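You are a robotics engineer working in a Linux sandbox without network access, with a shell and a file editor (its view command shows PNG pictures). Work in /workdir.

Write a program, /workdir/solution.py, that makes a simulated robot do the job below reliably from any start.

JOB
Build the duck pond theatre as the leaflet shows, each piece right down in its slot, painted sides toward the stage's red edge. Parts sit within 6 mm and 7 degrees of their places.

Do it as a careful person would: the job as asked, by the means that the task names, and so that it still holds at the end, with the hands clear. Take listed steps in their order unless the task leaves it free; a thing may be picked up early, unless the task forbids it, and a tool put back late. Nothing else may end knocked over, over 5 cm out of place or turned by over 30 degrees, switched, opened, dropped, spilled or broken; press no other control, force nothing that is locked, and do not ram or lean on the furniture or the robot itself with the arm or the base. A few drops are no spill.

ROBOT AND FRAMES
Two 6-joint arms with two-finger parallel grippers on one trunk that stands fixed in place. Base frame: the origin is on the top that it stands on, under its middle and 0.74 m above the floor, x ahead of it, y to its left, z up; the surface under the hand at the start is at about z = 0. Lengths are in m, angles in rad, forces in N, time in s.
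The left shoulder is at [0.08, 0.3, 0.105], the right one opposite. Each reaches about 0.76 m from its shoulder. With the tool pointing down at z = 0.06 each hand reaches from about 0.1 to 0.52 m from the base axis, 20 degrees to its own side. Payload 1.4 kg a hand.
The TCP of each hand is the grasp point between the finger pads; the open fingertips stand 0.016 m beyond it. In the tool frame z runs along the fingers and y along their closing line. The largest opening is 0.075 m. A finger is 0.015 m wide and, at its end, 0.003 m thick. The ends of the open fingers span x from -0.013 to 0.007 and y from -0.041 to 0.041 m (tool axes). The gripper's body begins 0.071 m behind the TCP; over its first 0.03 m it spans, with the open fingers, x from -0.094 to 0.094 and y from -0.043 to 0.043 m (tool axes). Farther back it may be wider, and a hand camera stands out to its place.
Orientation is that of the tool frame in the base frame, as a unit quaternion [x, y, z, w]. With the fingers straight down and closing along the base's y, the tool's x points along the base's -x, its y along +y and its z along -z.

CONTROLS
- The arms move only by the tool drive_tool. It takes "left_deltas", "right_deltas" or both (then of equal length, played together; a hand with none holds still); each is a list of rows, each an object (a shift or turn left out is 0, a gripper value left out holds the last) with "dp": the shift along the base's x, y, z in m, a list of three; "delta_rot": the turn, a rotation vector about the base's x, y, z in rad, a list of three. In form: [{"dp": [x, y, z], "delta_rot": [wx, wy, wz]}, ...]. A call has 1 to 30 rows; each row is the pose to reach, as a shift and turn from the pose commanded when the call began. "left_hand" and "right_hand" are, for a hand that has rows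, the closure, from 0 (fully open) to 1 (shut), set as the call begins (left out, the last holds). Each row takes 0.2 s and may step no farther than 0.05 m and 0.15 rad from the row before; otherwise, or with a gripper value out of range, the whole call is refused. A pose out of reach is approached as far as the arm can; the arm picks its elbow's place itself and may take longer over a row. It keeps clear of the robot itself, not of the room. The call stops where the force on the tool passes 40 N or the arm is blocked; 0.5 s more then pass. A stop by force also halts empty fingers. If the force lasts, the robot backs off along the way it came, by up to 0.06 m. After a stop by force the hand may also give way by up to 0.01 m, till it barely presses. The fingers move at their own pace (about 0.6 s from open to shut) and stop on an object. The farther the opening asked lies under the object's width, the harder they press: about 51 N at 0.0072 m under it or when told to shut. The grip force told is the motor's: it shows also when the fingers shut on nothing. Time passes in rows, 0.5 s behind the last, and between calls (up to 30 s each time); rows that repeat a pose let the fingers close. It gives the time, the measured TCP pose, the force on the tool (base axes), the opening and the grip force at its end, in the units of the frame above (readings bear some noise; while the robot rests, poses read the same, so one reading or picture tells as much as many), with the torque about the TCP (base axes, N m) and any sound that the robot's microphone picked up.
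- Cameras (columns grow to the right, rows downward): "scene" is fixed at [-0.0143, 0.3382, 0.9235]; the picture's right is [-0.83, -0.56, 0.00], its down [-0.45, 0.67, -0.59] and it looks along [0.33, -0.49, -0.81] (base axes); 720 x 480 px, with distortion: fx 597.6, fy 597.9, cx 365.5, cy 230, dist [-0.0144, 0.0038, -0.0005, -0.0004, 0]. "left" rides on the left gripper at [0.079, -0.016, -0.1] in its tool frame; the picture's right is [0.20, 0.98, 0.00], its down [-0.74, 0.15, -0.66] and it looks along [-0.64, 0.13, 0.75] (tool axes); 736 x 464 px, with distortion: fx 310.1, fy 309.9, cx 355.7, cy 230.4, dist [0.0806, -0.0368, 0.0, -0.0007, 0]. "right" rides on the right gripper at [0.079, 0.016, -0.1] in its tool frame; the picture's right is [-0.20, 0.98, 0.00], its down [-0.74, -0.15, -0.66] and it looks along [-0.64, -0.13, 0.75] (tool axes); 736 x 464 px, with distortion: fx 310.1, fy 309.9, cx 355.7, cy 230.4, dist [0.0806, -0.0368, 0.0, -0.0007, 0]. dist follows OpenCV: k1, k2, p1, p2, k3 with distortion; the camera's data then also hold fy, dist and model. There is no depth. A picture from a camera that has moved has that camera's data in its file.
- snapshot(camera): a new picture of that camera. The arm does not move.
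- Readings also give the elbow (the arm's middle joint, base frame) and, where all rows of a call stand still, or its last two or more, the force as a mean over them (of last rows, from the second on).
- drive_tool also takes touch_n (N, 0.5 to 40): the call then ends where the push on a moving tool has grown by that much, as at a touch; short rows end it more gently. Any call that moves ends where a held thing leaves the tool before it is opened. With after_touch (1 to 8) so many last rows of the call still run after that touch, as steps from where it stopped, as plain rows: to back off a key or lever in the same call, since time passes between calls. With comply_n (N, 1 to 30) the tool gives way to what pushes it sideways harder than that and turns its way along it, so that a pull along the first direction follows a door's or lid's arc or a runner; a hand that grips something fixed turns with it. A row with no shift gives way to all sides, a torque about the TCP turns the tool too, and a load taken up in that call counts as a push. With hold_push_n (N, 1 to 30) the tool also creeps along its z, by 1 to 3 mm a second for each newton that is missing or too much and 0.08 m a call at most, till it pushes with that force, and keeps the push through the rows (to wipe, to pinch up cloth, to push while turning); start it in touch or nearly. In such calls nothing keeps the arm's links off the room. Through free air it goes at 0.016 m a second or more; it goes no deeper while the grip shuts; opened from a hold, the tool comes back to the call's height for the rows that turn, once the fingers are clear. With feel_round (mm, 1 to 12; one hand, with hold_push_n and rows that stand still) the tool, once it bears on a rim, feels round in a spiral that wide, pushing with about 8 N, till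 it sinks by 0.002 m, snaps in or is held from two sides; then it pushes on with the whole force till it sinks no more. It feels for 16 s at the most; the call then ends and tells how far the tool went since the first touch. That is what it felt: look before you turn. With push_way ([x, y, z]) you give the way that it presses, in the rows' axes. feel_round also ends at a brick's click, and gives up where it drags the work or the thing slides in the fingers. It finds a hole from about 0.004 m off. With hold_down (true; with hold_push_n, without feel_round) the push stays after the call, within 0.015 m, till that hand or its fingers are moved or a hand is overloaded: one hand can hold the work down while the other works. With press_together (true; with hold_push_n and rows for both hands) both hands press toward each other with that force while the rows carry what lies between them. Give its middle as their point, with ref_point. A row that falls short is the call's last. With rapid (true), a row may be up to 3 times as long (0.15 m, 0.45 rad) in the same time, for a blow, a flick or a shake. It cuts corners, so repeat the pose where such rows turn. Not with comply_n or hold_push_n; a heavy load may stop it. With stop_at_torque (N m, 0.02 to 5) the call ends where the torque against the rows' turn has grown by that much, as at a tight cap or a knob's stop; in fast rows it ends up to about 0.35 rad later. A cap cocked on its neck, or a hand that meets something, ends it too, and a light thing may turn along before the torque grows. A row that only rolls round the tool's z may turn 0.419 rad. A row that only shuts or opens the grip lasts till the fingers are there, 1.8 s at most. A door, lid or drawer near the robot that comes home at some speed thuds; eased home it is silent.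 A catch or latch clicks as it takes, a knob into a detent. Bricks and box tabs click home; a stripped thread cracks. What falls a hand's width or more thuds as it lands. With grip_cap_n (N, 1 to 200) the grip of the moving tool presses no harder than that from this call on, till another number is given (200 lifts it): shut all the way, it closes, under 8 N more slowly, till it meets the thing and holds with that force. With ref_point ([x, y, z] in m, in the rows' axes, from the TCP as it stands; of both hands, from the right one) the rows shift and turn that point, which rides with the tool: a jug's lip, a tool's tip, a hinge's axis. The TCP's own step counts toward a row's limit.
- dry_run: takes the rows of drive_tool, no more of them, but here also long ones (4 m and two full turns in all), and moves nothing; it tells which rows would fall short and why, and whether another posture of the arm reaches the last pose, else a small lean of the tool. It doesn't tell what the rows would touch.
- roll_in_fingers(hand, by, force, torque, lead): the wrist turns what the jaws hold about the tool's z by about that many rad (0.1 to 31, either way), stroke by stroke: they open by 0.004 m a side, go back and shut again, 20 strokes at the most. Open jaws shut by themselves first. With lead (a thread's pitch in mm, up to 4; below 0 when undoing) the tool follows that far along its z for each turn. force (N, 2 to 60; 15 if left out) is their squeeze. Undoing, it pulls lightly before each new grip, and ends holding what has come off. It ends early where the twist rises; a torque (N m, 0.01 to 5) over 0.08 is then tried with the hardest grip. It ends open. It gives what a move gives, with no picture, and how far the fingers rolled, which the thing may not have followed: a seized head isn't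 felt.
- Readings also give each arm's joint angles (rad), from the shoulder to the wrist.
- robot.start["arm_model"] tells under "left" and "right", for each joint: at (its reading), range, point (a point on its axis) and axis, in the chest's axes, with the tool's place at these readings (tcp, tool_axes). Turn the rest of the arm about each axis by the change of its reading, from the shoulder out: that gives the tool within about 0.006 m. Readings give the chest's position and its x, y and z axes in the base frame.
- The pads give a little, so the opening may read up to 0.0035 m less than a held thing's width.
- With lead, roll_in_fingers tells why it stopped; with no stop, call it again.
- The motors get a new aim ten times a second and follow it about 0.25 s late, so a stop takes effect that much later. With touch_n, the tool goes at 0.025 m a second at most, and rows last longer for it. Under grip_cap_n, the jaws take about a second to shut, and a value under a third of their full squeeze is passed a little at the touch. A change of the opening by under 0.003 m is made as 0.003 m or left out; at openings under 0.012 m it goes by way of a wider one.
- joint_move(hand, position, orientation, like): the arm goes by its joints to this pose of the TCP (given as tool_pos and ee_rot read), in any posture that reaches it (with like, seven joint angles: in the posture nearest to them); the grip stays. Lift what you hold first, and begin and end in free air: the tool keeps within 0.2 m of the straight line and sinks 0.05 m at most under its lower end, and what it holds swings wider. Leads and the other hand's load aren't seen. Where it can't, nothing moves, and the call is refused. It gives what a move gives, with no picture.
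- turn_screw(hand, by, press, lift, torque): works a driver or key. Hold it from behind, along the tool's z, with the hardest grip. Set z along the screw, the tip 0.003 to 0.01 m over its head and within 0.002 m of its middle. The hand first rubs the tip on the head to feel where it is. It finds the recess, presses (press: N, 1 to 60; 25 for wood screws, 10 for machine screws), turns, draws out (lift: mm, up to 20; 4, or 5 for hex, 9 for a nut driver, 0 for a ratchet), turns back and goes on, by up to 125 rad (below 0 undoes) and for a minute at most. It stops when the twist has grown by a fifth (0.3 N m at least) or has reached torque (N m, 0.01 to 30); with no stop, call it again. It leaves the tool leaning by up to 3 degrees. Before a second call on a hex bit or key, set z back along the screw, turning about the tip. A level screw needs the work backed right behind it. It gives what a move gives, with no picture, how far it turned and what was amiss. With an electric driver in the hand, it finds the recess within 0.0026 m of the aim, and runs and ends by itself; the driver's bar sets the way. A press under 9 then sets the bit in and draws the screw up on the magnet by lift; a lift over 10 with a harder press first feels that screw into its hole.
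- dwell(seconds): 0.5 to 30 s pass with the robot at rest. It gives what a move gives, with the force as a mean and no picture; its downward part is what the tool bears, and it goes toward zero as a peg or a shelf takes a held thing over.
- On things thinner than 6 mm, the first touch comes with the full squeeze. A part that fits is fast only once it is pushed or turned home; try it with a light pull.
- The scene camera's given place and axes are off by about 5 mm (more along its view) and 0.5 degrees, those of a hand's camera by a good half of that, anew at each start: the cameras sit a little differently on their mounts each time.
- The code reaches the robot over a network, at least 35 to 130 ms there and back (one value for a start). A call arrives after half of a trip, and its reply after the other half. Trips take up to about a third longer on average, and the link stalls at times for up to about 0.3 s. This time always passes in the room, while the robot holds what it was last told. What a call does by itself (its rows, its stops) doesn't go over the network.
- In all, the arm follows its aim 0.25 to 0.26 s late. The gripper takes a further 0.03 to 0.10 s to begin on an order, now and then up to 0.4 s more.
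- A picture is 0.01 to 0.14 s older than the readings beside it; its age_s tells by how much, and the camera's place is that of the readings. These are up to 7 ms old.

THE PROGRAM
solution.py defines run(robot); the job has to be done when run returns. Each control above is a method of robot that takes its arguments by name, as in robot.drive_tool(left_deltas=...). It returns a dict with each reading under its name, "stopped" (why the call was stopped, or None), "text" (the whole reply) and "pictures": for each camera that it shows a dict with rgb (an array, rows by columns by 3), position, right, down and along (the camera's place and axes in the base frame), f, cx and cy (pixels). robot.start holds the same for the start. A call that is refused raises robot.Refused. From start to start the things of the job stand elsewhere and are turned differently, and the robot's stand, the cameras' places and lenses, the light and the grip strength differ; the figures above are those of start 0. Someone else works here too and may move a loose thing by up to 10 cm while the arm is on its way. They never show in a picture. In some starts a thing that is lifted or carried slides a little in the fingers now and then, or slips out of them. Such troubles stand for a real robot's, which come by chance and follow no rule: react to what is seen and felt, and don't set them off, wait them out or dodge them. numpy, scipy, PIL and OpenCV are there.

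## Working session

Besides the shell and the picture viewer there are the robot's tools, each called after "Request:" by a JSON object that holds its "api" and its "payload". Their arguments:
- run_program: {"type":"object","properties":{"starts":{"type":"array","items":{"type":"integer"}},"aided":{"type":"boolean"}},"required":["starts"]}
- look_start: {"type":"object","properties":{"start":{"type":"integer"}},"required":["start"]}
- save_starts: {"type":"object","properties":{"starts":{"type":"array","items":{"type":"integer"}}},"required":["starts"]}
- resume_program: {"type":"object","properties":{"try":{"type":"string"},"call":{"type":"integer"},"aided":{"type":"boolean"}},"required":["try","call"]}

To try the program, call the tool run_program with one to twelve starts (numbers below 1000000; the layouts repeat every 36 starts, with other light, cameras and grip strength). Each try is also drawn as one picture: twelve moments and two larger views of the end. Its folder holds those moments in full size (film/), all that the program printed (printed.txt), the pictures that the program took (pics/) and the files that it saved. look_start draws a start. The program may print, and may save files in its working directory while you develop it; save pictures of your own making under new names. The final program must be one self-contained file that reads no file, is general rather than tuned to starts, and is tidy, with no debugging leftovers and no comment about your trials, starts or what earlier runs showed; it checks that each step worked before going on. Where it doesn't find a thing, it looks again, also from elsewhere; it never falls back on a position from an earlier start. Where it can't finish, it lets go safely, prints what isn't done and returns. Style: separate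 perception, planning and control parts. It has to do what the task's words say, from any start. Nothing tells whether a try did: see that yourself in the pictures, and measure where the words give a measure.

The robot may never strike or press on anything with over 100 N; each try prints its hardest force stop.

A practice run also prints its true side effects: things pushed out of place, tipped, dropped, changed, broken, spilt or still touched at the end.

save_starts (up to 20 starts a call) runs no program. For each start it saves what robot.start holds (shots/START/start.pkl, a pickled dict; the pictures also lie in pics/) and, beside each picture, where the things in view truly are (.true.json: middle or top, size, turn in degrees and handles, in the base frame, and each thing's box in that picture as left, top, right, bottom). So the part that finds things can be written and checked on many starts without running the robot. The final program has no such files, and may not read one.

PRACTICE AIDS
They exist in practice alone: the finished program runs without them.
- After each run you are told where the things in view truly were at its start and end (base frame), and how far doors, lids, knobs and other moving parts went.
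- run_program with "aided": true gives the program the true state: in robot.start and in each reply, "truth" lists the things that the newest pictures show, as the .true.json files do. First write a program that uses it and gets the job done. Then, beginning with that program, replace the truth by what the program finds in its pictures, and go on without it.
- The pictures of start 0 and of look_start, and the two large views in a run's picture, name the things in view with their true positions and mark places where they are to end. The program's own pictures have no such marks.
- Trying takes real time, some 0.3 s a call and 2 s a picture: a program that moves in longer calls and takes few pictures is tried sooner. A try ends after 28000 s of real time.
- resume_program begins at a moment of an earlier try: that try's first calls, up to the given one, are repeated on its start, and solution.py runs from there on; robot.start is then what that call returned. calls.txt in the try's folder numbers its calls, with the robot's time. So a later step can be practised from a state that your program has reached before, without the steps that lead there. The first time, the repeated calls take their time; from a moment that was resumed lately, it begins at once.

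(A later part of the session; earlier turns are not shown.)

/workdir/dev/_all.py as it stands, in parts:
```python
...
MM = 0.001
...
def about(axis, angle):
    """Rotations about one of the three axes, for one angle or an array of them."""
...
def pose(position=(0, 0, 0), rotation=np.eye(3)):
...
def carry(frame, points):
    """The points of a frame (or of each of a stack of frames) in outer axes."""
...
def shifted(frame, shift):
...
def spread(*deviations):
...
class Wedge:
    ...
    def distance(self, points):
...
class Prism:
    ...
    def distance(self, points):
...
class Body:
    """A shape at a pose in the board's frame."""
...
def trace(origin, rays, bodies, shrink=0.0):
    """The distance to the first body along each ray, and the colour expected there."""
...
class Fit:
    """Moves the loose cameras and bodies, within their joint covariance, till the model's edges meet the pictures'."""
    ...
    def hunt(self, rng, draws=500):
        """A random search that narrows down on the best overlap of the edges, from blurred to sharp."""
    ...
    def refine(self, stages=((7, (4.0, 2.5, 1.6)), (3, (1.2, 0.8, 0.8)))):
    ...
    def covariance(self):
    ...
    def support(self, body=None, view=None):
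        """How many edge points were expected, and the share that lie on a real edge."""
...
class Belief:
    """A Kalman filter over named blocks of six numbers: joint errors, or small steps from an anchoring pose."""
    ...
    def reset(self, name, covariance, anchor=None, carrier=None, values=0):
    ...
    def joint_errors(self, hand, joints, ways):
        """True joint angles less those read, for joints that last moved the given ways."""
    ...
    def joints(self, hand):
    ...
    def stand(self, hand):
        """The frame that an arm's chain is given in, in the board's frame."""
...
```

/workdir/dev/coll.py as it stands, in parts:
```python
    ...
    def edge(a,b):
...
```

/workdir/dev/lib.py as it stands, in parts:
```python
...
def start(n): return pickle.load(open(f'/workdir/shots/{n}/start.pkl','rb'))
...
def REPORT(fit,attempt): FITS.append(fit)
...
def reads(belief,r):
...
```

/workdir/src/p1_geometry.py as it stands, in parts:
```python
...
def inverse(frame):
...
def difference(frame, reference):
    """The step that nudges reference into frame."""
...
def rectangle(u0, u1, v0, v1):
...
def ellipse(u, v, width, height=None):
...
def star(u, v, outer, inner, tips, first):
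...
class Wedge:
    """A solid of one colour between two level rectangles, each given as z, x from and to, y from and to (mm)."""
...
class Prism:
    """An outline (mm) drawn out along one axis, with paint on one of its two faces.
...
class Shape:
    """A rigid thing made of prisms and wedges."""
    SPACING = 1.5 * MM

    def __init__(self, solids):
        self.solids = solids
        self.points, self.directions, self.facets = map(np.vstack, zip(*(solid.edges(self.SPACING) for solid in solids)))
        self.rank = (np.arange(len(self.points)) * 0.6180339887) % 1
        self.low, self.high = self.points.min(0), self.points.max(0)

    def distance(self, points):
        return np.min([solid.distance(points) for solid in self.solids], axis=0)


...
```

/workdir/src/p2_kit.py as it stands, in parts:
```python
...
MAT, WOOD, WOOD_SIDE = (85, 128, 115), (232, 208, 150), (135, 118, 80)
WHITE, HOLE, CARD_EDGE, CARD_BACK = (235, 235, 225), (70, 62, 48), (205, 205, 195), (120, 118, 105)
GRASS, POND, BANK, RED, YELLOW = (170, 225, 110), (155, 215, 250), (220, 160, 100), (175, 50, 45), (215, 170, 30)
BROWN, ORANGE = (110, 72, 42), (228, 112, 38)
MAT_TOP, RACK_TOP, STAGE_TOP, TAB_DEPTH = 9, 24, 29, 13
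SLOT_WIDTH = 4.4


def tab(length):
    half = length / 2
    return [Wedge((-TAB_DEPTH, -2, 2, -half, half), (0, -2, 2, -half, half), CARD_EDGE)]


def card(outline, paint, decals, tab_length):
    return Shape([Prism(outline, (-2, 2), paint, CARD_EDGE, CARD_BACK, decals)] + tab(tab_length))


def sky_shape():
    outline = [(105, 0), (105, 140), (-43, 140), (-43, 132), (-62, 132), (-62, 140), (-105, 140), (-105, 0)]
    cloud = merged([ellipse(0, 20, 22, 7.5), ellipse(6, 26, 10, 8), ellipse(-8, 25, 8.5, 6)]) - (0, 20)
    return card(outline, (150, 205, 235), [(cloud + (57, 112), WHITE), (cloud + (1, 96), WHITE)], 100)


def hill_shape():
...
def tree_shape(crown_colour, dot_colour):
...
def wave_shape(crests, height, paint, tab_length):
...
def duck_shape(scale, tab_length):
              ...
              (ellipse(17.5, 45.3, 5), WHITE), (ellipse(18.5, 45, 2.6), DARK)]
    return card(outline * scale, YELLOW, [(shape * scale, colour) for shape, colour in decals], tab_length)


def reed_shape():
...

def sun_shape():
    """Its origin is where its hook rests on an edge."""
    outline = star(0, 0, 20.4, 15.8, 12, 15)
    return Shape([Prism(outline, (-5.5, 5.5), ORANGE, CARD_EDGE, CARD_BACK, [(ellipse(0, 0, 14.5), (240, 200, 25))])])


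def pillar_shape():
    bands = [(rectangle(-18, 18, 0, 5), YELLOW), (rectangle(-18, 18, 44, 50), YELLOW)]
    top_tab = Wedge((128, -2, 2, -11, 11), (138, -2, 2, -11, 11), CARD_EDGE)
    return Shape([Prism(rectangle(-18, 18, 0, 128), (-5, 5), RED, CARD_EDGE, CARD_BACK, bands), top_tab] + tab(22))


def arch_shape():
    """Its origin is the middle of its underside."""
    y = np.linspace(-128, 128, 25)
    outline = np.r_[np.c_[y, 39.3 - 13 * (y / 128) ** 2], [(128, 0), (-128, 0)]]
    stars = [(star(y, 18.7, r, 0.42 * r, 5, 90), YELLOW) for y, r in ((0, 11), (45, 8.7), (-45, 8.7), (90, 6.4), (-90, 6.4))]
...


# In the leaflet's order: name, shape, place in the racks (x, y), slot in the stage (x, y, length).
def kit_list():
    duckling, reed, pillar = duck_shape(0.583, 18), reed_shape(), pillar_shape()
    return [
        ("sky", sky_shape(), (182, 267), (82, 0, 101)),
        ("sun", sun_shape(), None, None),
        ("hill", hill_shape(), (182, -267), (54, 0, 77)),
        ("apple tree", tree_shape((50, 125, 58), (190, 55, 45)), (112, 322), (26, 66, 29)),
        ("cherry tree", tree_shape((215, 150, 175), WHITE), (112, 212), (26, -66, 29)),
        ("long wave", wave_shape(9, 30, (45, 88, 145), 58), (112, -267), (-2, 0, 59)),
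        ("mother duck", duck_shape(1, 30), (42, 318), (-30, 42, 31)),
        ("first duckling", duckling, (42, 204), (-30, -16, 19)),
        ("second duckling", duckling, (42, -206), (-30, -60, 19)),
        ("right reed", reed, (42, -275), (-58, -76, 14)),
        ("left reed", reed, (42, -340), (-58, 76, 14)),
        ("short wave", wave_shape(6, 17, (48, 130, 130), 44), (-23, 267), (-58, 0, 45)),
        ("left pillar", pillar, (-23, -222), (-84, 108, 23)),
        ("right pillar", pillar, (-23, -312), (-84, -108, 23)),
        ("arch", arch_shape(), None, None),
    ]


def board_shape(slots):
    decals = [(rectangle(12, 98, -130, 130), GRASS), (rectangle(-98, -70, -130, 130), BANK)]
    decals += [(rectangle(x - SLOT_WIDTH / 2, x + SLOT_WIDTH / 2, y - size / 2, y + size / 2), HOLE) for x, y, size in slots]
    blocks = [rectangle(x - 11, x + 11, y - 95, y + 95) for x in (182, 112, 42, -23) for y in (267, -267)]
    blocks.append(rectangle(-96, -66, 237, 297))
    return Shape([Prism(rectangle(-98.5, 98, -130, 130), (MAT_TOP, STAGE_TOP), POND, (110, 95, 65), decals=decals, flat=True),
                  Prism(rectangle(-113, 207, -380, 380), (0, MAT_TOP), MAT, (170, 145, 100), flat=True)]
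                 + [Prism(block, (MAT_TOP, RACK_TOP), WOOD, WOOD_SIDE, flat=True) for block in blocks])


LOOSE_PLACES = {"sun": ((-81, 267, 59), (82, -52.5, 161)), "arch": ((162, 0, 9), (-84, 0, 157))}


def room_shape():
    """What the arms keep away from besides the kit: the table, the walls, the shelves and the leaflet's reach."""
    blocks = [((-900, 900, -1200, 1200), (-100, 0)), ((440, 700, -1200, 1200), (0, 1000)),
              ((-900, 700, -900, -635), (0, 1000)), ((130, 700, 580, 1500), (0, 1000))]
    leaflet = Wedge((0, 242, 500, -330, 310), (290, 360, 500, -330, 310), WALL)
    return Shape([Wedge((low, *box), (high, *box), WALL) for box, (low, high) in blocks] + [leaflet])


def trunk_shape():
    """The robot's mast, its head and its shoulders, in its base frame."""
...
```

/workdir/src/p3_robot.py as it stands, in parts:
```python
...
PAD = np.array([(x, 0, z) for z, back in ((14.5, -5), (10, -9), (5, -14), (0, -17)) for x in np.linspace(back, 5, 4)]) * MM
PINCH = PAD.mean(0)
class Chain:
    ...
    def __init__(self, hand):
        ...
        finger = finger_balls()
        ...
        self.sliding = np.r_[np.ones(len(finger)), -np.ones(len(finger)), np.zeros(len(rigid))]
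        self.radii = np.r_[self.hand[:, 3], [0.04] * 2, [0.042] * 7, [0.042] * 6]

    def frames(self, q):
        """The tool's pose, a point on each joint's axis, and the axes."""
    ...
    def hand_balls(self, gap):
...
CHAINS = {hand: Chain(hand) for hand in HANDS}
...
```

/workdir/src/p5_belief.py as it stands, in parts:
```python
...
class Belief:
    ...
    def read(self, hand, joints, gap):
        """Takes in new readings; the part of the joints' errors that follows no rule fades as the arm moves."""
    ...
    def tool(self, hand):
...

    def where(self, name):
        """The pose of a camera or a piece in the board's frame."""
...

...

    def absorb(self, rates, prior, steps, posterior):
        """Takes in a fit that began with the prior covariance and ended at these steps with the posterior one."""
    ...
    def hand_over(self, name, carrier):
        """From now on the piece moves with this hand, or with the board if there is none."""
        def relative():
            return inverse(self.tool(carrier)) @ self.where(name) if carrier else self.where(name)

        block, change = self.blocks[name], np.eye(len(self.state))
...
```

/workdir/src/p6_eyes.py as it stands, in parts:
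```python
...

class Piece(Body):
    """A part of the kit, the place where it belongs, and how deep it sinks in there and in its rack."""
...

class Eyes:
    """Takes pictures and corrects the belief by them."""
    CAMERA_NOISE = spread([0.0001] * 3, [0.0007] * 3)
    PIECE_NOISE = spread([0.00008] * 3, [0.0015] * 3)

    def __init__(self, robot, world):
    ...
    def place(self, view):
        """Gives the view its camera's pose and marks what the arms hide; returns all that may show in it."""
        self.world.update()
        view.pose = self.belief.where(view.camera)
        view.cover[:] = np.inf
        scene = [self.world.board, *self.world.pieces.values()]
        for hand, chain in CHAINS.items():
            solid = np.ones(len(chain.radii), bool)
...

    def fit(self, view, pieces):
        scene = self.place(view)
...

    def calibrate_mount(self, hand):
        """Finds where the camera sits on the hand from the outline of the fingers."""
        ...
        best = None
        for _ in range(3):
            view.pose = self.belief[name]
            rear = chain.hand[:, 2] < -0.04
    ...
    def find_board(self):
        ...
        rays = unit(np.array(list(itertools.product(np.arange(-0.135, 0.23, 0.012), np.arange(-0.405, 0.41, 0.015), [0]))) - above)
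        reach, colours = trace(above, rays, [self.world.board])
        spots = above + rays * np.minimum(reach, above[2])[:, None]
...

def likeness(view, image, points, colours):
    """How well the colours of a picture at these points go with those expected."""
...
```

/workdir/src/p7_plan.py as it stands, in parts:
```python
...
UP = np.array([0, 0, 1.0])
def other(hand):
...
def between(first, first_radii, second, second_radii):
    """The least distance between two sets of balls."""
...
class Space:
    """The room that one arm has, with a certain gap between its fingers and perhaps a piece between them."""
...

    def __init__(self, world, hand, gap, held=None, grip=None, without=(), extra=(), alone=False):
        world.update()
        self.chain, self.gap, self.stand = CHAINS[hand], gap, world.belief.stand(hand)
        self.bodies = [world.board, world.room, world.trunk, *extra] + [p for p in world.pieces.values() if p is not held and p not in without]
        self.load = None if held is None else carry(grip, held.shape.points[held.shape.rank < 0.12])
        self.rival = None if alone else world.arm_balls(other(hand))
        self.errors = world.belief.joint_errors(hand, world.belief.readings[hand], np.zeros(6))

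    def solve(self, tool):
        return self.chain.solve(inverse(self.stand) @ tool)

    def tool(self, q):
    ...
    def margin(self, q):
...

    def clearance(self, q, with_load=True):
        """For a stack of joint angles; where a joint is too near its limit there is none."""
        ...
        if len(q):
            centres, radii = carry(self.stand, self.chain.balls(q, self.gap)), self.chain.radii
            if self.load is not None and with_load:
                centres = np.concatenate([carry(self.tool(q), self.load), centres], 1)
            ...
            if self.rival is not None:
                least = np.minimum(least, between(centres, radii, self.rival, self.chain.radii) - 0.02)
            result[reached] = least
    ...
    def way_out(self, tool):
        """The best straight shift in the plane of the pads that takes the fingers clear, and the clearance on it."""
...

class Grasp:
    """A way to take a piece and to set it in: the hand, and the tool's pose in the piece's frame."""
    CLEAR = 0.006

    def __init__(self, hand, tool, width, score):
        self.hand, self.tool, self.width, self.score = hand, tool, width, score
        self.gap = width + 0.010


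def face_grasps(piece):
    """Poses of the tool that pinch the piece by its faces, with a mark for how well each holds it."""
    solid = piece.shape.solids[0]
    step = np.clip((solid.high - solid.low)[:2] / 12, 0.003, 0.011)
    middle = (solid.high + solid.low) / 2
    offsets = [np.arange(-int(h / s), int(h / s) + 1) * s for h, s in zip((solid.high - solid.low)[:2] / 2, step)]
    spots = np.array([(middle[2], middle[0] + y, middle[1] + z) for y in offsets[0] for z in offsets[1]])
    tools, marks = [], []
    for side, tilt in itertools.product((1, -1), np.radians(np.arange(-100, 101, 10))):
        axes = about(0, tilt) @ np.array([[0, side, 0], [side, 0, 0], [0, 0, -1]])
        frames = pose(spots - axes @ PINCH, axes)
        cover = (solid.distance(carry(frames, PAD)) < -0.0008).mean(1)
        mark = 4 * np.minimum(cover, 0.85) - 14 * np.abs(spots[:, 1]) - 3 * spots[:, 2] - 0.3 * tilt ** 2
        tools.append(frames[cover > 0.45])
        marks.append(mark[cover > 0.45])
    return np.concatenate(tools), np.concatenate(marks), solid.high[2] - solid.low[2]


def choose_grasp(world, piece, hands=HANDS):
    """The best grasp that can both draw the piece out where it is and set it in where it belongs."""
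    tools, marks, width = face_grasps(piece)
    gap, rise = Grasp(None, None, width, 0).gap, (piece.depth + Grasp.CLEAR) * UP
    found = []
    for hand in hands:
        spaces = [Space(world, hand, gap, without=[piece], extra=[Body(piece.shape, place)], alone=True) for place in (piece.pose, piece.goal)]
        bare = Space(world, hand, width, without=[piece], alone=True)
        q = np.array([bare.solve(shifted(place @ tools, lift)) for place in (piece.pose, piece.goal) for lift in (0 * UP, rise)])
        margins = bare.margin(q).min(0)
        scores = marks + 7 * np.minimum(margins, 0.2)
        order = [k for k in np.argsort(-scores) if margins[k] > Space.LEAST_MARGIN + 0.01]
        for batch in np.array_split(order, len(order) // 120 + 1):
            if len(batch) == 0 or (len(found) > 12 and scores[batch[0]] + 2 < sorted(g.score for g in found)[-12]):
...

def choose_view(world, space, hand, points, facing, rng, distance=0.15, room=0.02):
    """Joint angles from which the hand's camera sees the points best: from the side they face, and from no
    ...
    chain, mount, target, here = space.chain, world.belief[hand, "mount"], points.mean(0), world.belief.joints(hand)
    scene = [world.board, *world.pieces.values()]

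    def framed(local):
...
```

View /workdir/pics/a.png

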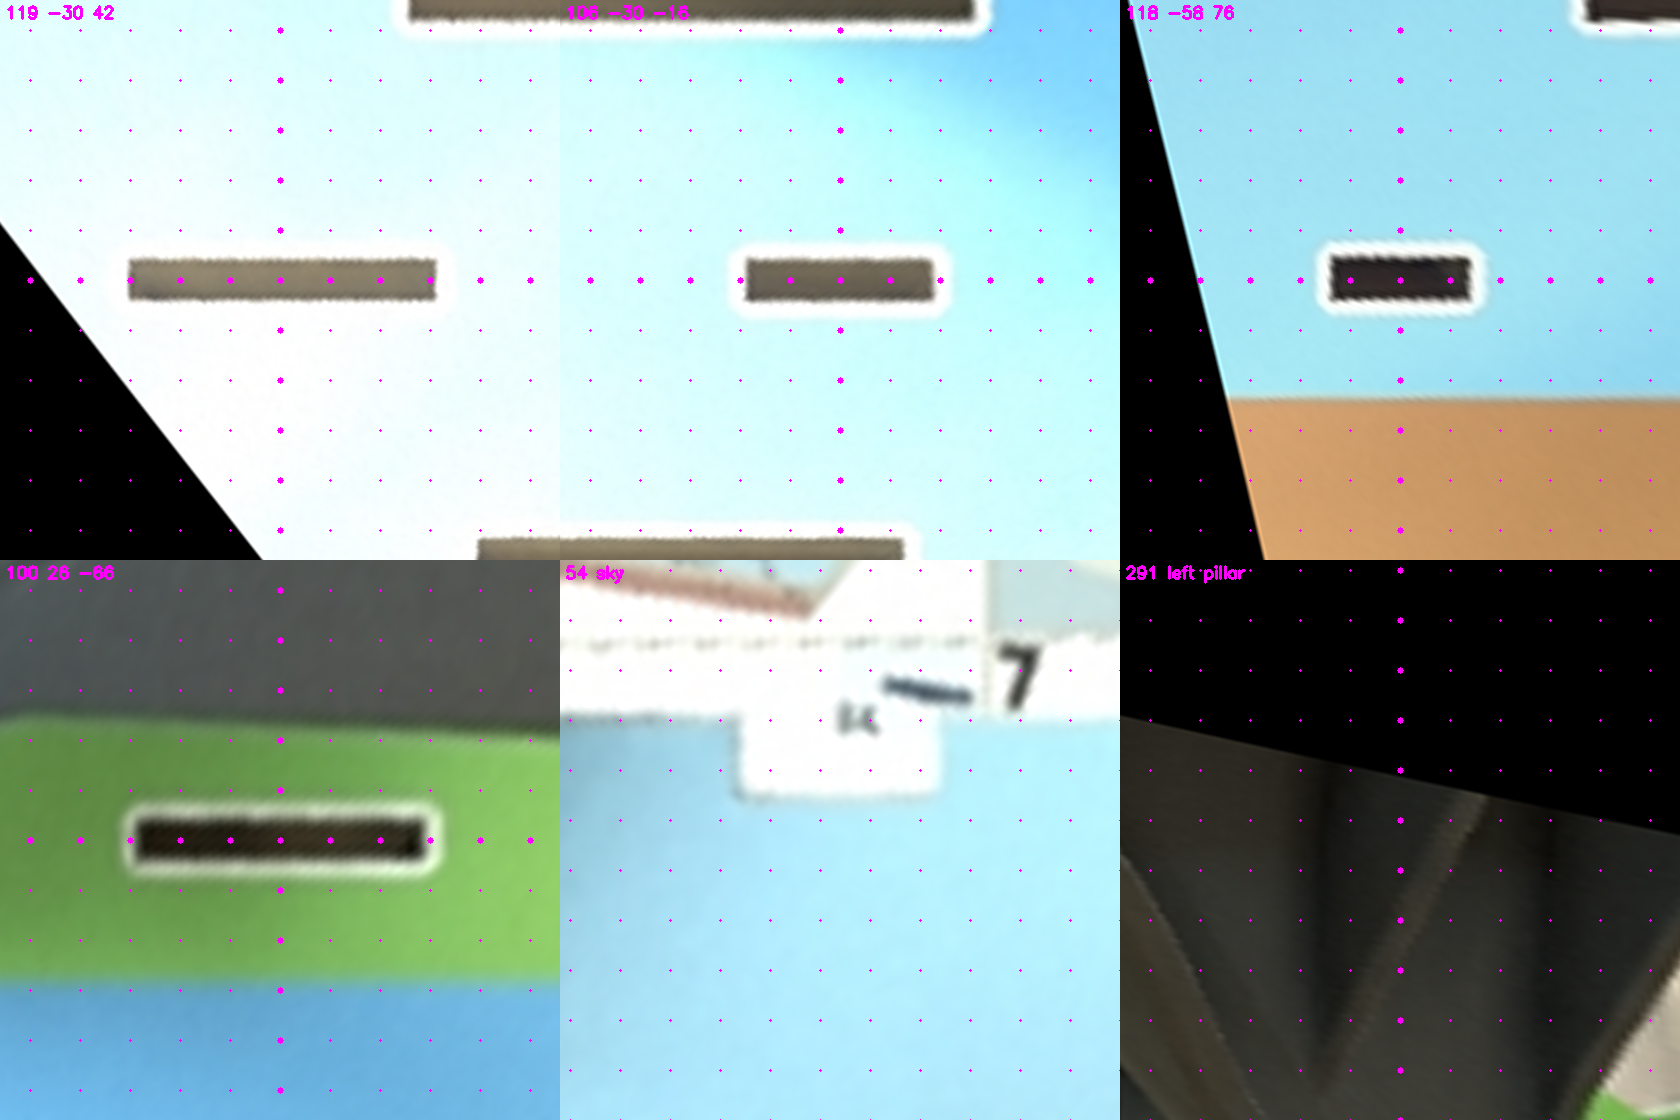

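```bash
cd /workdir; cp -r src dev/src_v1; python - <<'E'
def sub(f,a,b,new):
    s=open(f).read(); i=s.index(a); j=s.index(b,i) if b else len(s); open(f,'w').write(s[:i]+new+s[j:])
def rep(f,a,b):
    s=open(f).read(); assert a in s,a; open(f,'w').write(s.replace(a,b))
f='src/p2_kit.py'
sub(f,'def tab(length)','def card(','''def tab(length, root=0, end=-TAB_DEPTH):
    half, knee = length / 2, end + 3 * np.sign(root - end)
    full, tip = (-2, 2, -half, half), (-0.7, 0.7, 1.3 - half, half - 1.3)
    return [Wedge((root, *full), (knee, *full), CARD_EDGE), Wedge((knee, *full), (end, *tip), CARD_EDGE)]


''')
rep(f,'(-43, 140), (-43, 132)','(-42, 140), (-42, 132)')
rep(f,'''    return card(outline * scale, YELLOW, [(shape * scale, colour) for shape, colour in decals], tab_length)''',
'''    decals = [((shape - (0.7, 0)) * scale, colour) for shape, colour in decals]
    return card((outline - (0.7, 0)) * scale, YELLOW, decals, tab_length)''')
sub(f,'def sun_shape','def arch_shape','''def sun_shape():
    """Its origin is where its hook rests on an edge. It is pinched by its face and its hook."""
    disc = Prism(star(0, 0, 21, 17.2, 12, 15), (-5.4, -2.4), ORANGE, CARD_EDGE, CARD_BACK, [(ellipse(0, 0, 14.6), (240, 200, 25))])
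    hook = [Wedge((0, -2.4, 5.4, -9, 9), (12, -2.4, 5.4, -9, 9), CARD_EDGE),
            Wedge((0, 2.4, 5.4, -9, 9), (-12.5, 2.4, 5.4, -9, 9), CARD_EDGE),
            Wedge((-12.5, 2.4, 5.4, -9, 9), (-15.5, 3.4, 4.4, -9, 9), CARD_EDGE)]
    return Shape([disc] + hook, Prism(rectangle(-9, 9, -12.5, 12), (-5.4, 5.4), ORANGE, CARD_EDGE))


def pillar_shape():
    bands = [(rectangle(-18, 18, 0, 5), YELLOW), (rectangle(-18, 18, 44, 50), YELLOW)]
    shaft = Prism(rectangle(-18, 18, 0, PILLAR_HEIGHT), (-5, 5), RED, CARD_EDGE, CARD_BACK, bands)
    return Shape([shaft] + tab(22) + tab(22, PILLAR_HEIGHT, PILLAR_HEIGHT + 10))


''')
rep(f,'SLOT_WIDTH = 4.4','SLOT_WIDTH, PILLAR_HEIGHT = 4.4, 128')
sub(f,"# In the leaflet's order",'def room_shape','''def kit_list():
    """In the leaflet's order: name, shape, place in the racks, place in the theatre, how deep it sinks in there,
    and the length of its slot in the stage."""
    duckling, reed, pillar = duck_shape(0.583, 18), reed_shape(), pillar_shape()

    def slotted(name, shape, rack, slot, length):
        return name, shape, (*rack, RACK_TOP), (*slot, STAGE_TOP), TAB_DEPTH, length

    return [
        slotted("sky", sky_shape(), (182, 267), (82, 0), 101),
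        ("sun", sun_shape(), (-81, 267, 59), (82, -52, STAGE_TOP + 132), 15.5, 0),
        slotted("hill", hill_shape(), (182, -267), (54, 0), 77),
        slotted("apple tree", tree_shape((50, 125, 58), (190, 55, 45)), (112, 322), (26, 66), 29),
        slotted("cherry tree", tree_shape((215, 150, 175), WHITE), (112, 212), (26, -66), 29),
        slotted("long wave", wave_shape(9, 30, (45, 88, 145), 58), (112, -267), (-2, 0), 59),
        slotted("mother duck", duck_shape(1, 30), (42, 318.7), (-30, 42), 31),
        slotted("first duckling", duckling, (42, 204.4), (-30, -16), 19),
        slotted("second duckling", duckling, (42, -205.6), (-30, -60), 19),
        slotted("left reed", reed, (42, -275), (-58, 76), 14),
        slotted("right reed", reed, (42, -340), (-58, -76), 14),
        slotted("short wave", wave_shape(6, 17, (48, 130, 130), 44), (-23, 267), (-58, 0), 45),
        slotted("left pillar", pillar, (-23, -222), (-84, 108), 23),
        slotted("right pillar", pillar, (-23, -312), (-84, -108), 23),
        ("arch", arch_shape(), (162, 0, MAT_TOP), (-84, 0, STAGE_TOP + PILLAR_HEIGHT), 10, 0),
    ]


def stage_shape(slots):
    decals = [(rectangle(12, 98, -130, 130), GRASS), (rectangle(-98, -70, -130, 130), BANK)]
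    for rim, colour in ((1.4, WHITE), (0, HOLE)):
        half = SLOT_WIDTH / 2 + rim
        decals += [(rectangle(x - half, x + half, y - size / 2 - rim, y + size / 2 + rim), colour) for x, y, size in slots]
    return Shape([Prism(rectangle(-98.5, 98, -130, 130), (MAT_TOP, STAGE_TOP), POND, (110, 95, 65), decals=decals, flat=True)])


def board_shape():
    """The mat, the racks and the sun's holder."""
    blocks = [rectangle(x - 11, x + 11, y - 95, y + 95) for x in (182, 112, 42, -23) for y in (267, -267)]
    blocks.append(rectangle(-96, -66, 237, 297))
    holder = Wedge((RACK_TOP, -83, -79, 251, 283), (59, -83, -79, 251, 283), CARD_EDGE)
    return Shape([Prism(rectangle(-113, 207, -380, 380), (0, MAT_TOP), MAT, (170, 145, 100), flat=True), holder]
                 + [Prism(block, (MAT_TOP, RACK_TOP), WOOD, WOOD_SIDE, flat=True) for block in blocks])


''')
f='src/p1_geometry.py'
rep(f,'''    """A rigid thing made of prisms and wedges."""
    SPACING = 1.5 * MM

    def __init__(self, solids):
        self.solids = solids
''','''    """A rigid thing made of prisms and wedges. Its handle is the prism by whose faces it is pinched."""
    SPACING = 1.5 * MM

    def __init__(self, solids, handle=None):
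        self.solids, self.handle = solids, handle or solids[0]
''')
f='src/p5_belief.py'
sub(f,'    def where(self, name):','    def absorb(','''    def frame(self, carrier):
        """The frame that a piece's pose is kept in: that of a hand, of the stage or, with no carrier, of the board."""
        return self.tool(carrier) if carrier in HANDS else self[carrier] if carrier else np.eye(4)

    def where(self, name):
        """The pose of a camera, the stage or a piece in the board's frame."""
        if name in HANDS:
            return self.tool(name) @ self[name, "mount"]
        if name == "scene":
            return inverse(self["board"]) @ self[name]
        return self.frame(self.carriers[name]) @ self[name]

    def _rates(self, function, *names):
        """How a pose that depends on the board and on these hands and things changes with the state."""
        blocks = [block for key, block in self.blocks.items() if key == "board" or key in names or key[0] in names]
        here, rates = function(), np.zeros((6, len(self.state)))
        for index in np.r_[tuple(blocks)]:
            if self.covariance[index, index] > 0:
                self.state[index] += 1e-6
                rates[:, index] = difference(function(), here) / 1e-6
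                self.state[index] -= 1e-6
        return rates

    def rates(self, names):
        return np.vstack([self._rates(lambda: self.where(name), name, self.carriers.get(name)) for name in names])

''')
rep(f,'''        """From now on the piece moves with this hand, or with the board if there is none."""
        def relative():
            return inverse(self.tool(carrier)) @ self.where(name) if carrier else self.where(name)
''','''        """From now on the piece moves with this carrier."""
        def relative():
            return inverse(self.frame(carrier)) @ self.where(name)
''')
E
grep -n "hand_over" -A12 src/p5_belief.py | head -30
```

```text
102:    def hand_over(self, name, carrier):
103-        """From now on the piece moves with this carrier."""
104-        def relative():
105-            return inverse(self.frame(carrier)) @ self.where(name)
106-
107-        block, change = self.blocks[name], np.eye(len(self.state))
108-        change[block] = self._rates(relative, name, carrier, self.carriers[name])
109-        self.anchors[name], self.carriers[name], self.state[block] = relative(), carrier, 0
110-        self.covariance = change @ self.covariance @ change.T
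111-
112-    def lay_flat(self, name):
113-        """A piece that hangs free in a hand lies flat between the pads, whatever was thought before."""
114-        grip, block = self[name], self.blocks[name]
```

```bash
cd /workdir; cat > dev/ed.py <<'E'
def sub(f,a,b,new):
    f='/workdir/src/'+f; s=open(f).read(); i=s.index(a); j=s.index(b,i+1) if b else len(s); open(f,'w').write(s[:i]+new+s[j:])
def rep(f,a,b):
    f='/workdir/src/'+f; s=open(f).read(); assert s.count(a)==1,(s.count(a),a); open(f,'w').write(s.replace(a,b))
E
cd dev; python - <<'E'
from ed import *
f='p2_kit.py'
sub(f,'def kit_list','def stage_shape','''class Part:
    """A part of the kit: its place in the racks and its seat in the theatre, and half the span of its tabs.
    A gate is a height over the seat at which it may catch, with the offset in x at which it passes best."""

    def __init__(self, name, shape, rack, seat, span, gates=((TAB_DEPTH, 0),), rests_on=()):
        self.name, self.shape, self.rests_on = name, shape, rests_on
        self.rack, self.seat = pose(np.r_[rack, RACK_TOP][:3] * MM), pose(np.r_[seat, STAGE_TOP][:3] * MM)
        self.span, self.gates = span * MM, np.array(gates) * MM


def kit_list():
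    """In the leaflet's order."""
    duckling, reed, pillar = duck_shape(0.583, 18), reed_shape(), pillar_shape()
    return [
        Part("sky", sky_shape(), (182, 267), (82, 0), 50),
        Part("sun", sun_shape(), (-81, 267, 59), (82, -52, STAGE_TOP + 132), 9, ((23.5, -1.8), (15.5, 0.3), (8, 0)), ["sky"]),
        Part("hill", hill_shape(), (182, -267), (54, 0), 38),
        Part("apple tree", tree_shape((50, 125, 58), (190, 55, 45)), (112, 322), (26, 66), 14),
        Part("cherry tree", tree_shape((215, 150, 175), WHITE), (112, 212), (26, -66), 14),
        Part("long wave", wave_shape(9, 30, (45, 88, 145), 58), (112, -267), (-2, 0), 29),
        Part("mother duck", duck_shape(1, 30), (42, 318.7), (-30, 42), 15),
        Part("first duckling", duckling, (42, 204.4), (-30, -16), 9),
        Part("second duckling", duckling, (42, -205.6), (-30, -60), 9),
        Part("left reed", reed, (42, -275), (-58, 76), 6.5),
        Part("right reed", reed, (42, -340), (-58, -76), 6.5),
        Part("short wave", wave_shape(6, 17, (48, 130, 130), 44), (-23, 267), (-58, 0), 22),
        Part("left pillar", pillar, (-23, -222), (-84, 108), 11),
        Part("right pillar", pillar, (-23, -312), (-84, -108), 11),
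        Part("arch", arch_shape(), (162, 0, MAT_TOP), (-84, 0, STAGE_TOP + PILLAR_HEIGHT), 108, ((10, 0),), ["left pillar", "right pillar"]),
    ]


''')
rep(f,'''def stage_shape(slots):
''','''def stage_shape(kit):
    slots = [(*part.seat[:2, 3] / MM, 2 * part.span / MM + 1) for part in kit if not part.rests_on]
''')
f='p3_robot.py'
rep(f,'''        self.radii = np.r_[self.hand[:, 3], [0.04] * 2, [0.042] * 7, [0.042] * 6]
''','''        self.radii = np.r_[self.hand[:, 3], [0.04] * 2, [0.042] * 7, [0.042] * 6]
        self.berth = self.radii + np.r_[np.where(self.sliding, 0.002, 0.008), [0.015] * 15]
''')
rep(f,'''    def solve(self, tool):''','''    def rates(self, q):
        """How the tool shifts and turns with each joint."""
        tool, points, axes = self.frames(q)
        return np.r_[np.cross(axes, tool[:3, 3] - points).T, axes.T]

    def solve(self, tool):''')

f='p6_eyes.py'
sub(f,'class Piece(Body)','class Eyes','''class Thing(Body):
    """A loose body, known to the belief by its name."""

    def __init__(self, name, shape, part=None):
        super().__init__(shape, np.eye(4))
        self.name, self.part, self.lost = name, part, False


class World:
    """The board, the stage, the pieces and the room, in the board's frame."""
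    IN_SLOT = spread(0.0002, 0.0005, 0.0002, 0.003, 0.012, 0.008)
    BRUSHED = spread(0.0006, 0.0006, 0, 0, 0, 0.004)

    def __init__(self):
        self.belief, kit = Belief(), kit_list()
        self.board, self.room, self.trunk = (Body(shape, np.eye(4)) for shape in (board_shape(), room_shape(), trunk_shape()))
        self.stage = Thing("stage", stage_shape(kit))
        self.pieces = {part.name: Thing(part.name, part.shape, part) for part in kit}
        self.belief.reset("stage", 4 * self.BRUSHED, np.eye(4))
        for part in kit:
            self.belief.reset(part.name, self.IN_SLOT + (4 * self.BRUSHED if part.rests_on else 0), part.rack)

    def update(self):
        self.trunk.pose = inverse(self.belief["board"])
        for thing in (self.stage, *self.pieces.values()):
            thing.pose = self.belief.where(thing.name)

    def bodies(self):
        self.update()
        return [self.board, self.stage] + [piece for piece in self.pieces.values() if not piece.lost]

    def holder(self, piece):
        return self.belief.carriers[piece.name] if self.belief.carriers[piece.name] in HANDS else None

    def held_by(self, hand):
        return next((piece for piece in self.pieces.values() if self.holder(piece) == hand), None)

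    def bearers(self, piece):
        return [self.pieces[name] for name in piece.part.rests_on]

    def goal(self, piece):
        """Where the piece belongs, given how the stage and the pieces that are to bear it stand now."""
        seat = piece.part.seat
        goal, bearers = self.belief.where("stage") @ seat, self.bearers(piece)
        places = [self.belief.where(bearer.name) @ inverse(bearer.part.seat) for bearer in bearers]
        if len(bearers) == 1:
            return places[0] @ seat
        if len(bearers) == 2:
            ends = [carry(place, (*bearer.part.seat[:2, 3], seat[2, 3])) for place, bearer in zip(places, bearers)]
            across = ends[0] - ends[1]
            return pose((*np.mean(ends, 0)[:2], goal[2, 3]), about(2, np.arctan2(-across[0], across[1])))
        return goal

    def offsets(self, piece):
        """How far the two ends of the piece's tabs are from where they belong."""
        ends = np.array([(0, 1, 0), (0, -1, 0)]) * piece.part.span
        return carry(self.belief.where(piece.name), ends) - carry(self.goal(piece), ends)

    def is_seated(self, piece, height=0.002):
        slant = np.linalg.norm(difference(self.belief.where(piece.name), self.goal(piece))[3:])
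        return (np.abs(self.offsets(piece)) < (0.003, 0.003, height)).all() and slant < 0.1

    def arm_balls(self, hand):
        belief = self.belief
        return carry(belief.stand(hand), CHAINS[hand].balls(belief.joints(hand), belief.gaps[hand]))


''')
rep(f,'''        self.world.update()
        view.pose = self.belief.where(view.camera)
        view.cover[:] = np.inf
        scene = [self.world.board, *self.world.pieces.values()]
''','''        scene = self.world.bodies()
        view.pose = self.belief.where(view.camera)
        view.cover[:] = np.inf
''')
sub(f,'    def fit(self, view, pieces)','    def calibrate_mount','''    def fit(self, view, targets):
        scene, things = self.place(view), [target for target in targets if target is not self.world.board]
        rates = self.belief.rates([view.camera] + [thing.name for thing in things])
        prior = rates @ self.belief.covariance @ rates.T + block_diag(self.CAMERA_NOISE, *[self.PIECE_NOISE] * len(things))
        fit = Fit([view], targets, scene, [view, *things], prior)
        fit.hunt(self.rng)
        fit.refine()
        fit.evidence = rates, prior
        fit.shares = {target: share for target in targets for count, share in [fit.support(target)] if count >= self.FEWEST}
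        fit.least = min(fit.shares.values(), default=0)
        REPORT(fit, 0)
        return fit

    def take_in(self, fit):
        self.belief.absorb(*fit.evidence, fit.root @ fit.state, fit.covariance())
        self.world.update()

    def look(self, camera, *pieces):
        """Corrects the belief by a new picture. Tells of each thing that should show in it whether it was there."""
        view, targets, sight = self.view(camera), [self.world.board, self.world.stage, *pieces], {}
        while targets:
            best = self.fit(view, targets)
            for _ in range(2):
                if best.shares and best.least < self.GOOD + 0.1:
                    best = max(best, self.fit(view, targets), key=lambda fit: sum(fit.shares.values()) + fit.least)
            if not best.shares:
                break
            if best.least >= self.GOOD:
                self.take_in(best)
                sight.update(dict.fromkeys(best.shares, True))
                break
            worst = min(best.shares, key=best.shares.get)
            sight[worst] = False
            targets = [target for target in targets if target is not worst]
        self.world.update()
        return sight

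''')
rep(f,'''    PIECE_NOISE = spread([0.00008] * 3, [0.0015] * 3)
''','''    PIECE_NOISE = spread([0.00008] * 3, [0.0008] * 3)
    FEWEST, GOOD = 25, 0.55
''')
rep(f,"trace(above, rays, [self.world.board])","trace(above, rays, [self.world.board, self.world.stage])")
sub(f,'''        for _ in range(3):
            fit = self.fit(view, [])''','def likeness','''        return self.look("scene").get(self.world.board, False)


''')

f='p7_plan.py'
sub(f,'    def __init__(self, world, hand, gap, held','    def solve(','''    def __init__(self, world, hand, gap, held=None, grip=None, without=(), extra=(), alone=False):
        self.chain, self.gap, self.stand = CHAINS[hand], gap, world.belief.stand(hand)
        self.bodies = [world.room, world.trunk, *extra] + [b for b in world.bodies() if b is not held and b not in without]
        self.load = None if held is None else carry(grip, held.shape.points[held.shape.rank < 0.12])
        self.rival = None if alone else world.arm_balls(other(hand))
        self.errors = world.belief.joint_errors(hand, world.belief.readings[hand], np.zeros(6))

    def balls(self, q):
        return carry(self.stand, self.chain.balls(q, self.gap))

''')
rep(f,"centres, radii = carry(self.stand, self.chain.balls(q, self.gap)), self.chain.radii\n            if self.load is not None and with_load:","centres, radii = self.balls(q), self.chain.radii\n            if self.load is not None:")
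rep(f,"def clearance(self, q, with_load=True)","def clearance(self, q)")
rep(f,"between(centres, radii, self.rival, self.chain.radii) - 0.02)","between(centres, radii, self.rival, self.chain.berth))")
sub(f,'class Grasp:','def choose_view','''class Grasp:
    """A hand, the tool's pose in the frame of the piece that it takes, and the piece's width there. If it takes
    the piece from the other hand, the offer is that arm's joint angles."""
    OPENING = 0.010

    def __init__(self, hand, tool, width, offer=None):
        self.hand, self.tool, self.width, self.offer = hand, tool, width, offer


def thickness(piece):
    return piece.shape.handle.high[2] - piece.shape.handle.low[2]


def face_grasps(piece):
    """Poses of the tool that pinch the piece by its faces, with a mark for how well each holds it."""
    solid = piece.shape.handle
    step = np.clip((solid.high - solid.low)[:2] / 12, 0.003, 0.011)
    middle = (solid.high + solid.low) / 2
    offsets = [np.arange(-int(h / s), int(h / s) + 1) * s for h, s in zip((solid.high - solid.low)[:2] / 2, step)]
    spots = np.array([(middle[2], middle[0] + y, middle[1] + z) for y in offsets[0] for z in offsets[1]])
    tools, marks = [], []
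    for side, tilt in itertools.product((1, -1), np.radians(np.arange(-170, 181, 10))):
        axes = about(0, tilt) @ np.array([[0, side, 0], [side, 0, 0], [0, 0, -1]])
        frames = pose(spots - axes @ PINCH, axes)
        cover = (solid.distance(carry(frames, PAD)) < -0.0008).mean(1)
        roots = carry(frames, [(x, 0, -0.062) for x in np.linspace(-0.09, 0.005, 12)])
        kept = (cover > 0.45) & (solid.distance(roots).min(1) > 0)
        mark = 4 * np.minimum(cover, 0.85) - 14 * np.abs(spots[:, 1]) - 3 * spots[:, 2] - 0.3 * min(tilt ** 2, 2)
        tools.append(frames[kept])
        marks.append(mark[kept])
    return np.concatenate(tools), np.concatenate(marks)


class Station:
    """A place where a hand takes or leaves a piece, with a mark for how well each grasp suits it."""

    def __init__(self, world, piece, hand, place, tools, width, room):
        self.tools, self.room, self.exits = place @ tools, room, {}
        self.open = Space(world, hand, width + Grasp.OPENING, without=[piece], extra=[Body(piece.shape, place)], alone=True)
        shut = Space(world, hand, width, without=[piece], alone=True)
        low, high = (shut.solve(shifted(self.tools, height * UP)) for height in (0, piece.part.gates[0, 0] + 0.006))
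        margins = np.minimum(shut.margin(low), shut.margin(high))
        self.marks = np.full(len(tools), -np.inf)
        reached = np.flatnonzero(margins > Space.LEAST_MARGIN + 4 * room)
        for batch in np.array_split(reached, len(reached) // 200 + 1) if len(reached) else ():
            least = self.open.clearance(low[batch])
            batch, least = batch[least > room], least[least > room]
            least = np.minimum(least, shut.clearance(high[batch]))
            self.marks[batch] = np.where(least > room, 7 * np.minimum(margins[batch], 0.2) + 400 * np.minimum(least, 0.005), -np.inf)

    def has_exit(self, index):
        if index not in self.exits:
            out, least = self.open.way_out(self.tools[index])
            self.exits[index] = out is not None and least > self.room - 0.001
        return self.exits[index]


def can_set_in(world, piece):
    """Whether the hand that holds the piece can bring it to its seat as it is held now."""
    tool = inverse(world.belief[piece.name])[None]
    station = Station(world, piece, world.holder(piece), world.goal(piece), tool, thickness(piece), -0.001)
    return np.isfinite(station.marks[0])


def find_offer(world, piece, give, take, rng):
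    """Joint angles at which one hand holds the piece out for the other, or None."""
    giver = Space(world, give.hand, give.width, piece, inverse(give.tool), alone=True)
    taker = Space(world, take.hand, take.width + Grasp.OPENING, without=[piece], alone=True)
    spots = carry(world.trunk.pose, rng.uniform((0.15, -0.2, 0.18), (0.45, 0.2, 0.45), (6000, 3)))
    frames = pose(spots, Rotation.from_quat(rng.normal(size=(len(spots), 4))).as_matrix())
    for _ in range(3):
        margins = np.min([space.margin(space.solve(frames @ grasp.tool @ pose((0, 0, back))))
                          for space, grasp in ((giver, give), (taker, take)) for back in (0, -0.05)], 0)
        order = np.argsort(frames[:, 2, 3] - 2 * np.minimum(margins, 0.25))[:60]
        frames = frames[order[margins[order] > 0]]
        if len(frames) == 0:
            return None
        q = giver.solve(frames @ give.tool), taker.solve(frames @ take.tool)
        roomy = np.minimum(giver.clearance(q[0]), taker.clearance(q[1])) > 0.03
        for k in np.flatnonzero(roomy & (np.minimum(giver.margin(q[0]), taker.margin(q[1])) > 0.12))[:4]:
            sides = [Space(world, grasp.hand, grasp.width + Grasp.OPENING, without=[piece], extra=[Body(piece.shape, frames[k])])
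                     for grasp in (give, take)]
            sides[0].rival, sides[1].rival = sides[1].balls(q[1][k]), sides[0].balls(q[0][k])
            if all(side.way_out(frames[k] @ grasp.tool)[1] > 0.003 for side, grasp in zip(sides, (give, take))):
                return q[0][k]
        frames = np.repeat(frames, 60, 0)
        frames = pose(frames[:, :3, 3] + rng.normal(0, 0.03, (len(frames), 3)),
                      Rotation.from_rotvec(rng.normal(0, 0.2, (len(frames), 3))).as_matrix() @ frames[:, :3, :3])
    return None


def keep_apart(first, second):
    """Whether both hands have room to hold a piece by these grasps at once."""
    balls = [carry(grasp.tool, CHAINS[grasp.hand].hand_balls(grasp.width + Grasp.OPENING)) for grasp in (first, second)]
    chain = CHAINS[first.hand]
    return between(balls[0], chain.hand[:, 3], balls[1], chain.berth[:len(chain.hand)]) > 0.005


class GraspPlanner:
    """Finds the shortest chain of grasps, from hand to hand, that takes a piece to its seat."""

    def __init__(self, world, piece, rng, room):
        self.world, self.piece, self.rng = world, piece, rng
        self.tools, self.marks = face_grasps(piece)
        self.width, self.holder = thickness(piece), world.holder(piece)
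        self.goals = {hand: Station(world, piece, hand, world.goal(piece), self.tools, self.width, room) for hand in HANDS}
        if not self.holder:
            self.starts = {hand: Station(world, piece, hand, piece.pose, self.tools, self.width, room) for hand in HANDS}

    def next_grasp(self):
        if self.holder:
            held = Grasp(self.holder, inverse(self.world.belief[self.piece.name]), self.world.belief.gaps[self.holder])
            return self._passed_on([(0, held, None)])
        direct = [(self.marks[k] + both[k], hand, k) for hand in HANDS
                  for both in [np.minimum(self.starts[hand].marks, self.goals[hand].marks)] for k in np.flatnonzero(np.isfinite(both))]
        for _, hand, k in sorted(direct, reverse=True)[:60]:
            if self.starts[hand].has_exit(k) and self.goals[hand].has_exit(k):
                return Grasp(hand, self.tools[k], self.width)
        return self._passed_on([(mark, grasp, lambda k=k, hand=hand: self.starts[hand].has_exit(k))
                                for hand in HANDS for mark, grasp, k in self._some(hand, self.starts[hand].marks)])

    def _some(self, hand, suits, count=60):
        """A varied choice among the better grasps."""
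        marks = self.marks + suits
        order = np.argsort(-marks - 0.5 * self.rng.gumbel(size=len(marks)))[:count]
        return [(marks[k], Grasp(hand, self.tools[k], self.width), k) for k in order if np.isfinite(marks[k])]

    def _passed_on(self, firsts):
        """The next grasp of the best chain that begins with one of these and has one or two changes of hand."""
        lasts = {hand: self._some(hand, self.goals[hand].marks) for hand in HANDS}
        middles = {hand: self._some(hand, 0, 150) for hand in HANDS}
        chains = [(mark + last_mark, check, k, first, last) for mark, first, check in firsts for last_mark, last, k in lasts[other(first.hand)]]
        longer = [(mark + middle[0] + last[0], check, last[2], first, middle[1], last[1])
                  for mark, first, check in firsts if lasts[first.hand] for middle in middles[other(first.hand)]
                  for last in [lasts[first.hand][self.rng.integers(len(lasts[first.hand]))]]]
        for options in (chains, longer):
            searches = 0
            for _, check, k, *grasps in sorted(options, key=lambda chain: -chain[0]):
                pairs = list(zip(grasps, grasps[1:]))
                if not all(keep_apart(*pair) for pair in pairs) or (check and not check()) or not self.goals[grasps[-1].hand].has_exit(k):
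                    continue
                offers = [find_offer(self.world, self.piece, *pair, self.rng) for pair in pairs]
                if all(offer is not None for offer in offers):
                    grasps[1].offer = offers[0]
                    return grasps[1] if self.holder else grasps[0]
                searches += 1
                if searches > 40:
                    break
        return None


def choose_grasp(world, piece, rng):
    for room in (0.0025, 0.0005):
        grasp = GraspPlanner(world, piece, rng, room).next_grasp()
        if grasp:
            return grasp
    return None


''')
rep(f,"    scene = [world.board, *world.pieces.values()]\n","    scene = world.bodies()\n")
E
cat > t10.py <<'E'
from lib import *
def world_at(x,y):
    s=start(0); w=World(); reads(w.belief,s); w.belief.reset('board',np.zeros((6,6)),pose([x,y,0])); w.update(); return w
def desc(g):
    z=g.tool[:3,2]; p=carry(g.tool,PAD.mean(0))*1000
    return '%s%+d t%+4.0f (%4.0f,%4.0f)'%(g.hand[0],round(g.tool[0,1]),np.degrees(np.arctan2(z[1],-z[2])),p[1],p[2])
rng=np.random.default_rng(0)
def chain(w,p):
    out=[]; t=time.time()
    for k in range(4):
        if k and can_set_in(w,p): break
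        g=choose_grasp(w,p,rng)
        if g is None: out.append('NONE'); break
        out.append(desc(g)); w.belief.reset(p.name,w.IN_SLOT,inverse(g.tool),g.hand); w.belief.gaps[g.hand]=g.width
    return ' > '.join(out)+' %.0fs'%(time.time()-t)
if __name__=='__main__':
  for xy in [(.277,-.16),(.277,-.21),(.327,-.16),(.327,-.11),(.277,-.06)]:
    w=world_at(*xy); print(xy)
    for n,p in w.pieces.items():
        print('   %-9s'%n[:9],chain(w,p),flush=True)
        w.belief.reset(n,w.IN_SLOT,p.part.seat,'stage'); w.update()
E
timeout 570 python t10.py
```

```text
(0.277, -0.16)
   sky       l+1 t -50 (   0, 103) 1s
   sun       NONE 3s
   hill      r+1 t  +0 (   0,  25) > l-1 t+180 ( -66,  19) > r+1 t +40 ( -88,  32) 84s
   apple tre l+1 t -20 (   0,  64) 1s
   cherry tr l+1 t -40 (  16,  91) 1s
   long wave r+1 t  +0 (   0,  15) > l-1 t-170 ( -33,   9) > r-1 t +20 (   0,  24) 6s
   mother du l+1 t -10 (   2,  19) 2s
   first duc l+1 t -20 (   1,  16) 1s
   second du r-1 t  +0 (  -2,  13) 1s
   left reed r-1 t -10 (   0,  14) 1s
   right ree r+1 t  +0 (   0,  14) 1s
   short wav r-1 t +10 (   9,  15) 1s
   left pill r-1 t  +0 (   0,  75) 2s
   right pil r+1 t +20 (  -6,  21) 2s
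   arch      r-1 t +40 (  11,  20) 3s
(0.277, -0.21)
   sky       l+1 t -50 (   0, 103) 1s
   sun       NONE 1s
   hill      r+1 t -10 (   0,  32) > l+1 t-160 (  44,  19) > r+1 t +40 ( -88,  32) 17s
   apple tre l+1 t -30 (   0,  64) 1s
   cherry tr r-1 t +20 (   0,  91) 1s
   long wave r-1 t -30 (   0,  18) > l+1 t+150 ( -55,  18) > r-1 t +20 (   0,  24) 38s
   mother du l+1 t -20 (   2,  19) 2s
   first duc r-1 t  +0 (  -2,  13) 1s
   second du r-1 t  +0 (  -2,  13) 1s
   left reed r-1 t -20 (   3,  14) 1s
   right ree r+1 t  +0 (   0,  14) 1s
   short wav r-1 t  +0 (  -9,  15) 1s
   left pill r-1 t -20 (   6,  21) 2s
   right pil r+1 t  +0 (   0,  64) 1s
   arch      l+1 t -50 (  11,  20) 3s
(0.327, -0.16)
   sky       l+1 t -60 (   0, 114) 1s
   sun       NONE 1s
   hill      r-1 t -10 ( -33,  25) > l+1 t+180 (  44,  38) > r+1 t +40 ( -88,  32) 140s
   apple tre l+1 t -30 (   0,  64) 1s
   cherry tr l+1 t -40 (  26,  73) 1s
   long wave r-1 t +20 (   0,  24) 2s
   mother du l+1 t -20 (   2,  19) 2s
   first duc l+1 t -40 (   5,  22) 1s
   second du r-1 t  +0 (  -2,  13) 1s
   left reed r-1 t -10 (   0,  14) 1s
   right ree r+1 t  +0 (   0,  14) 1s
   short wav r-1 t +10 ( -18,  15) 1s
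   left pill r-1 t  +0 (   0,  64) 2s
   right pil r-1 t -20 (   6,  53) 2s
   arch      r-1 t +40 (   0,  20) 3s
(0.327, -0.11)
   sky       r-1 t +70 ( -33, 125) 1s
   sun       r-1 t +50 (   0,   6) 1s
   hill      r+1 t -40 ( -22,  38) > l+1 t+180 (  11,  13) > r+1 t +40 ( -88,  32) 62s
   apple tre l+1 t -20 (   0,  64) 1s
   cherry tr l+1 t -40 (  16,  91) 1s
   long wave r-1 t +20 (   0,  24) 2s
   mother du l+1 t -10 (   2,  19) 2s
   first duc l+1 t -20 (   1,  16) 1s
   second du r-1 t  +0 (  -2,  13) 1s
   left reed r-1 t +10 (   0,  24) 1s
   right ree r+1 t +10 (   0,  14) 1s
   short wav l+1 t -10 (  -9,  15) 1s
   left pill r-1 t +10 (   0,  75) 2s
   right pil r+1 t +20 (  -6,  21) 2s
   arch      r-1 t +30 (   0,  20) 3s
(0.277, -0.06)
   sky       r-1 t +70 (   0, 125) 1s
   sun       r-1 t +40 (   0,   6) 1s
   hill      r+1 t +10 (   0,  25) > l-1 t+130 ( -44,   6) > r+1 t +40 ( -88,  38) 133s
   apple tre l+1 t -10 (   0,  64) 1s
   cherry tr l+1 t -30 (   0,  73) 1s
   long wave r-1 t +20 (   0,  24) 2s
```

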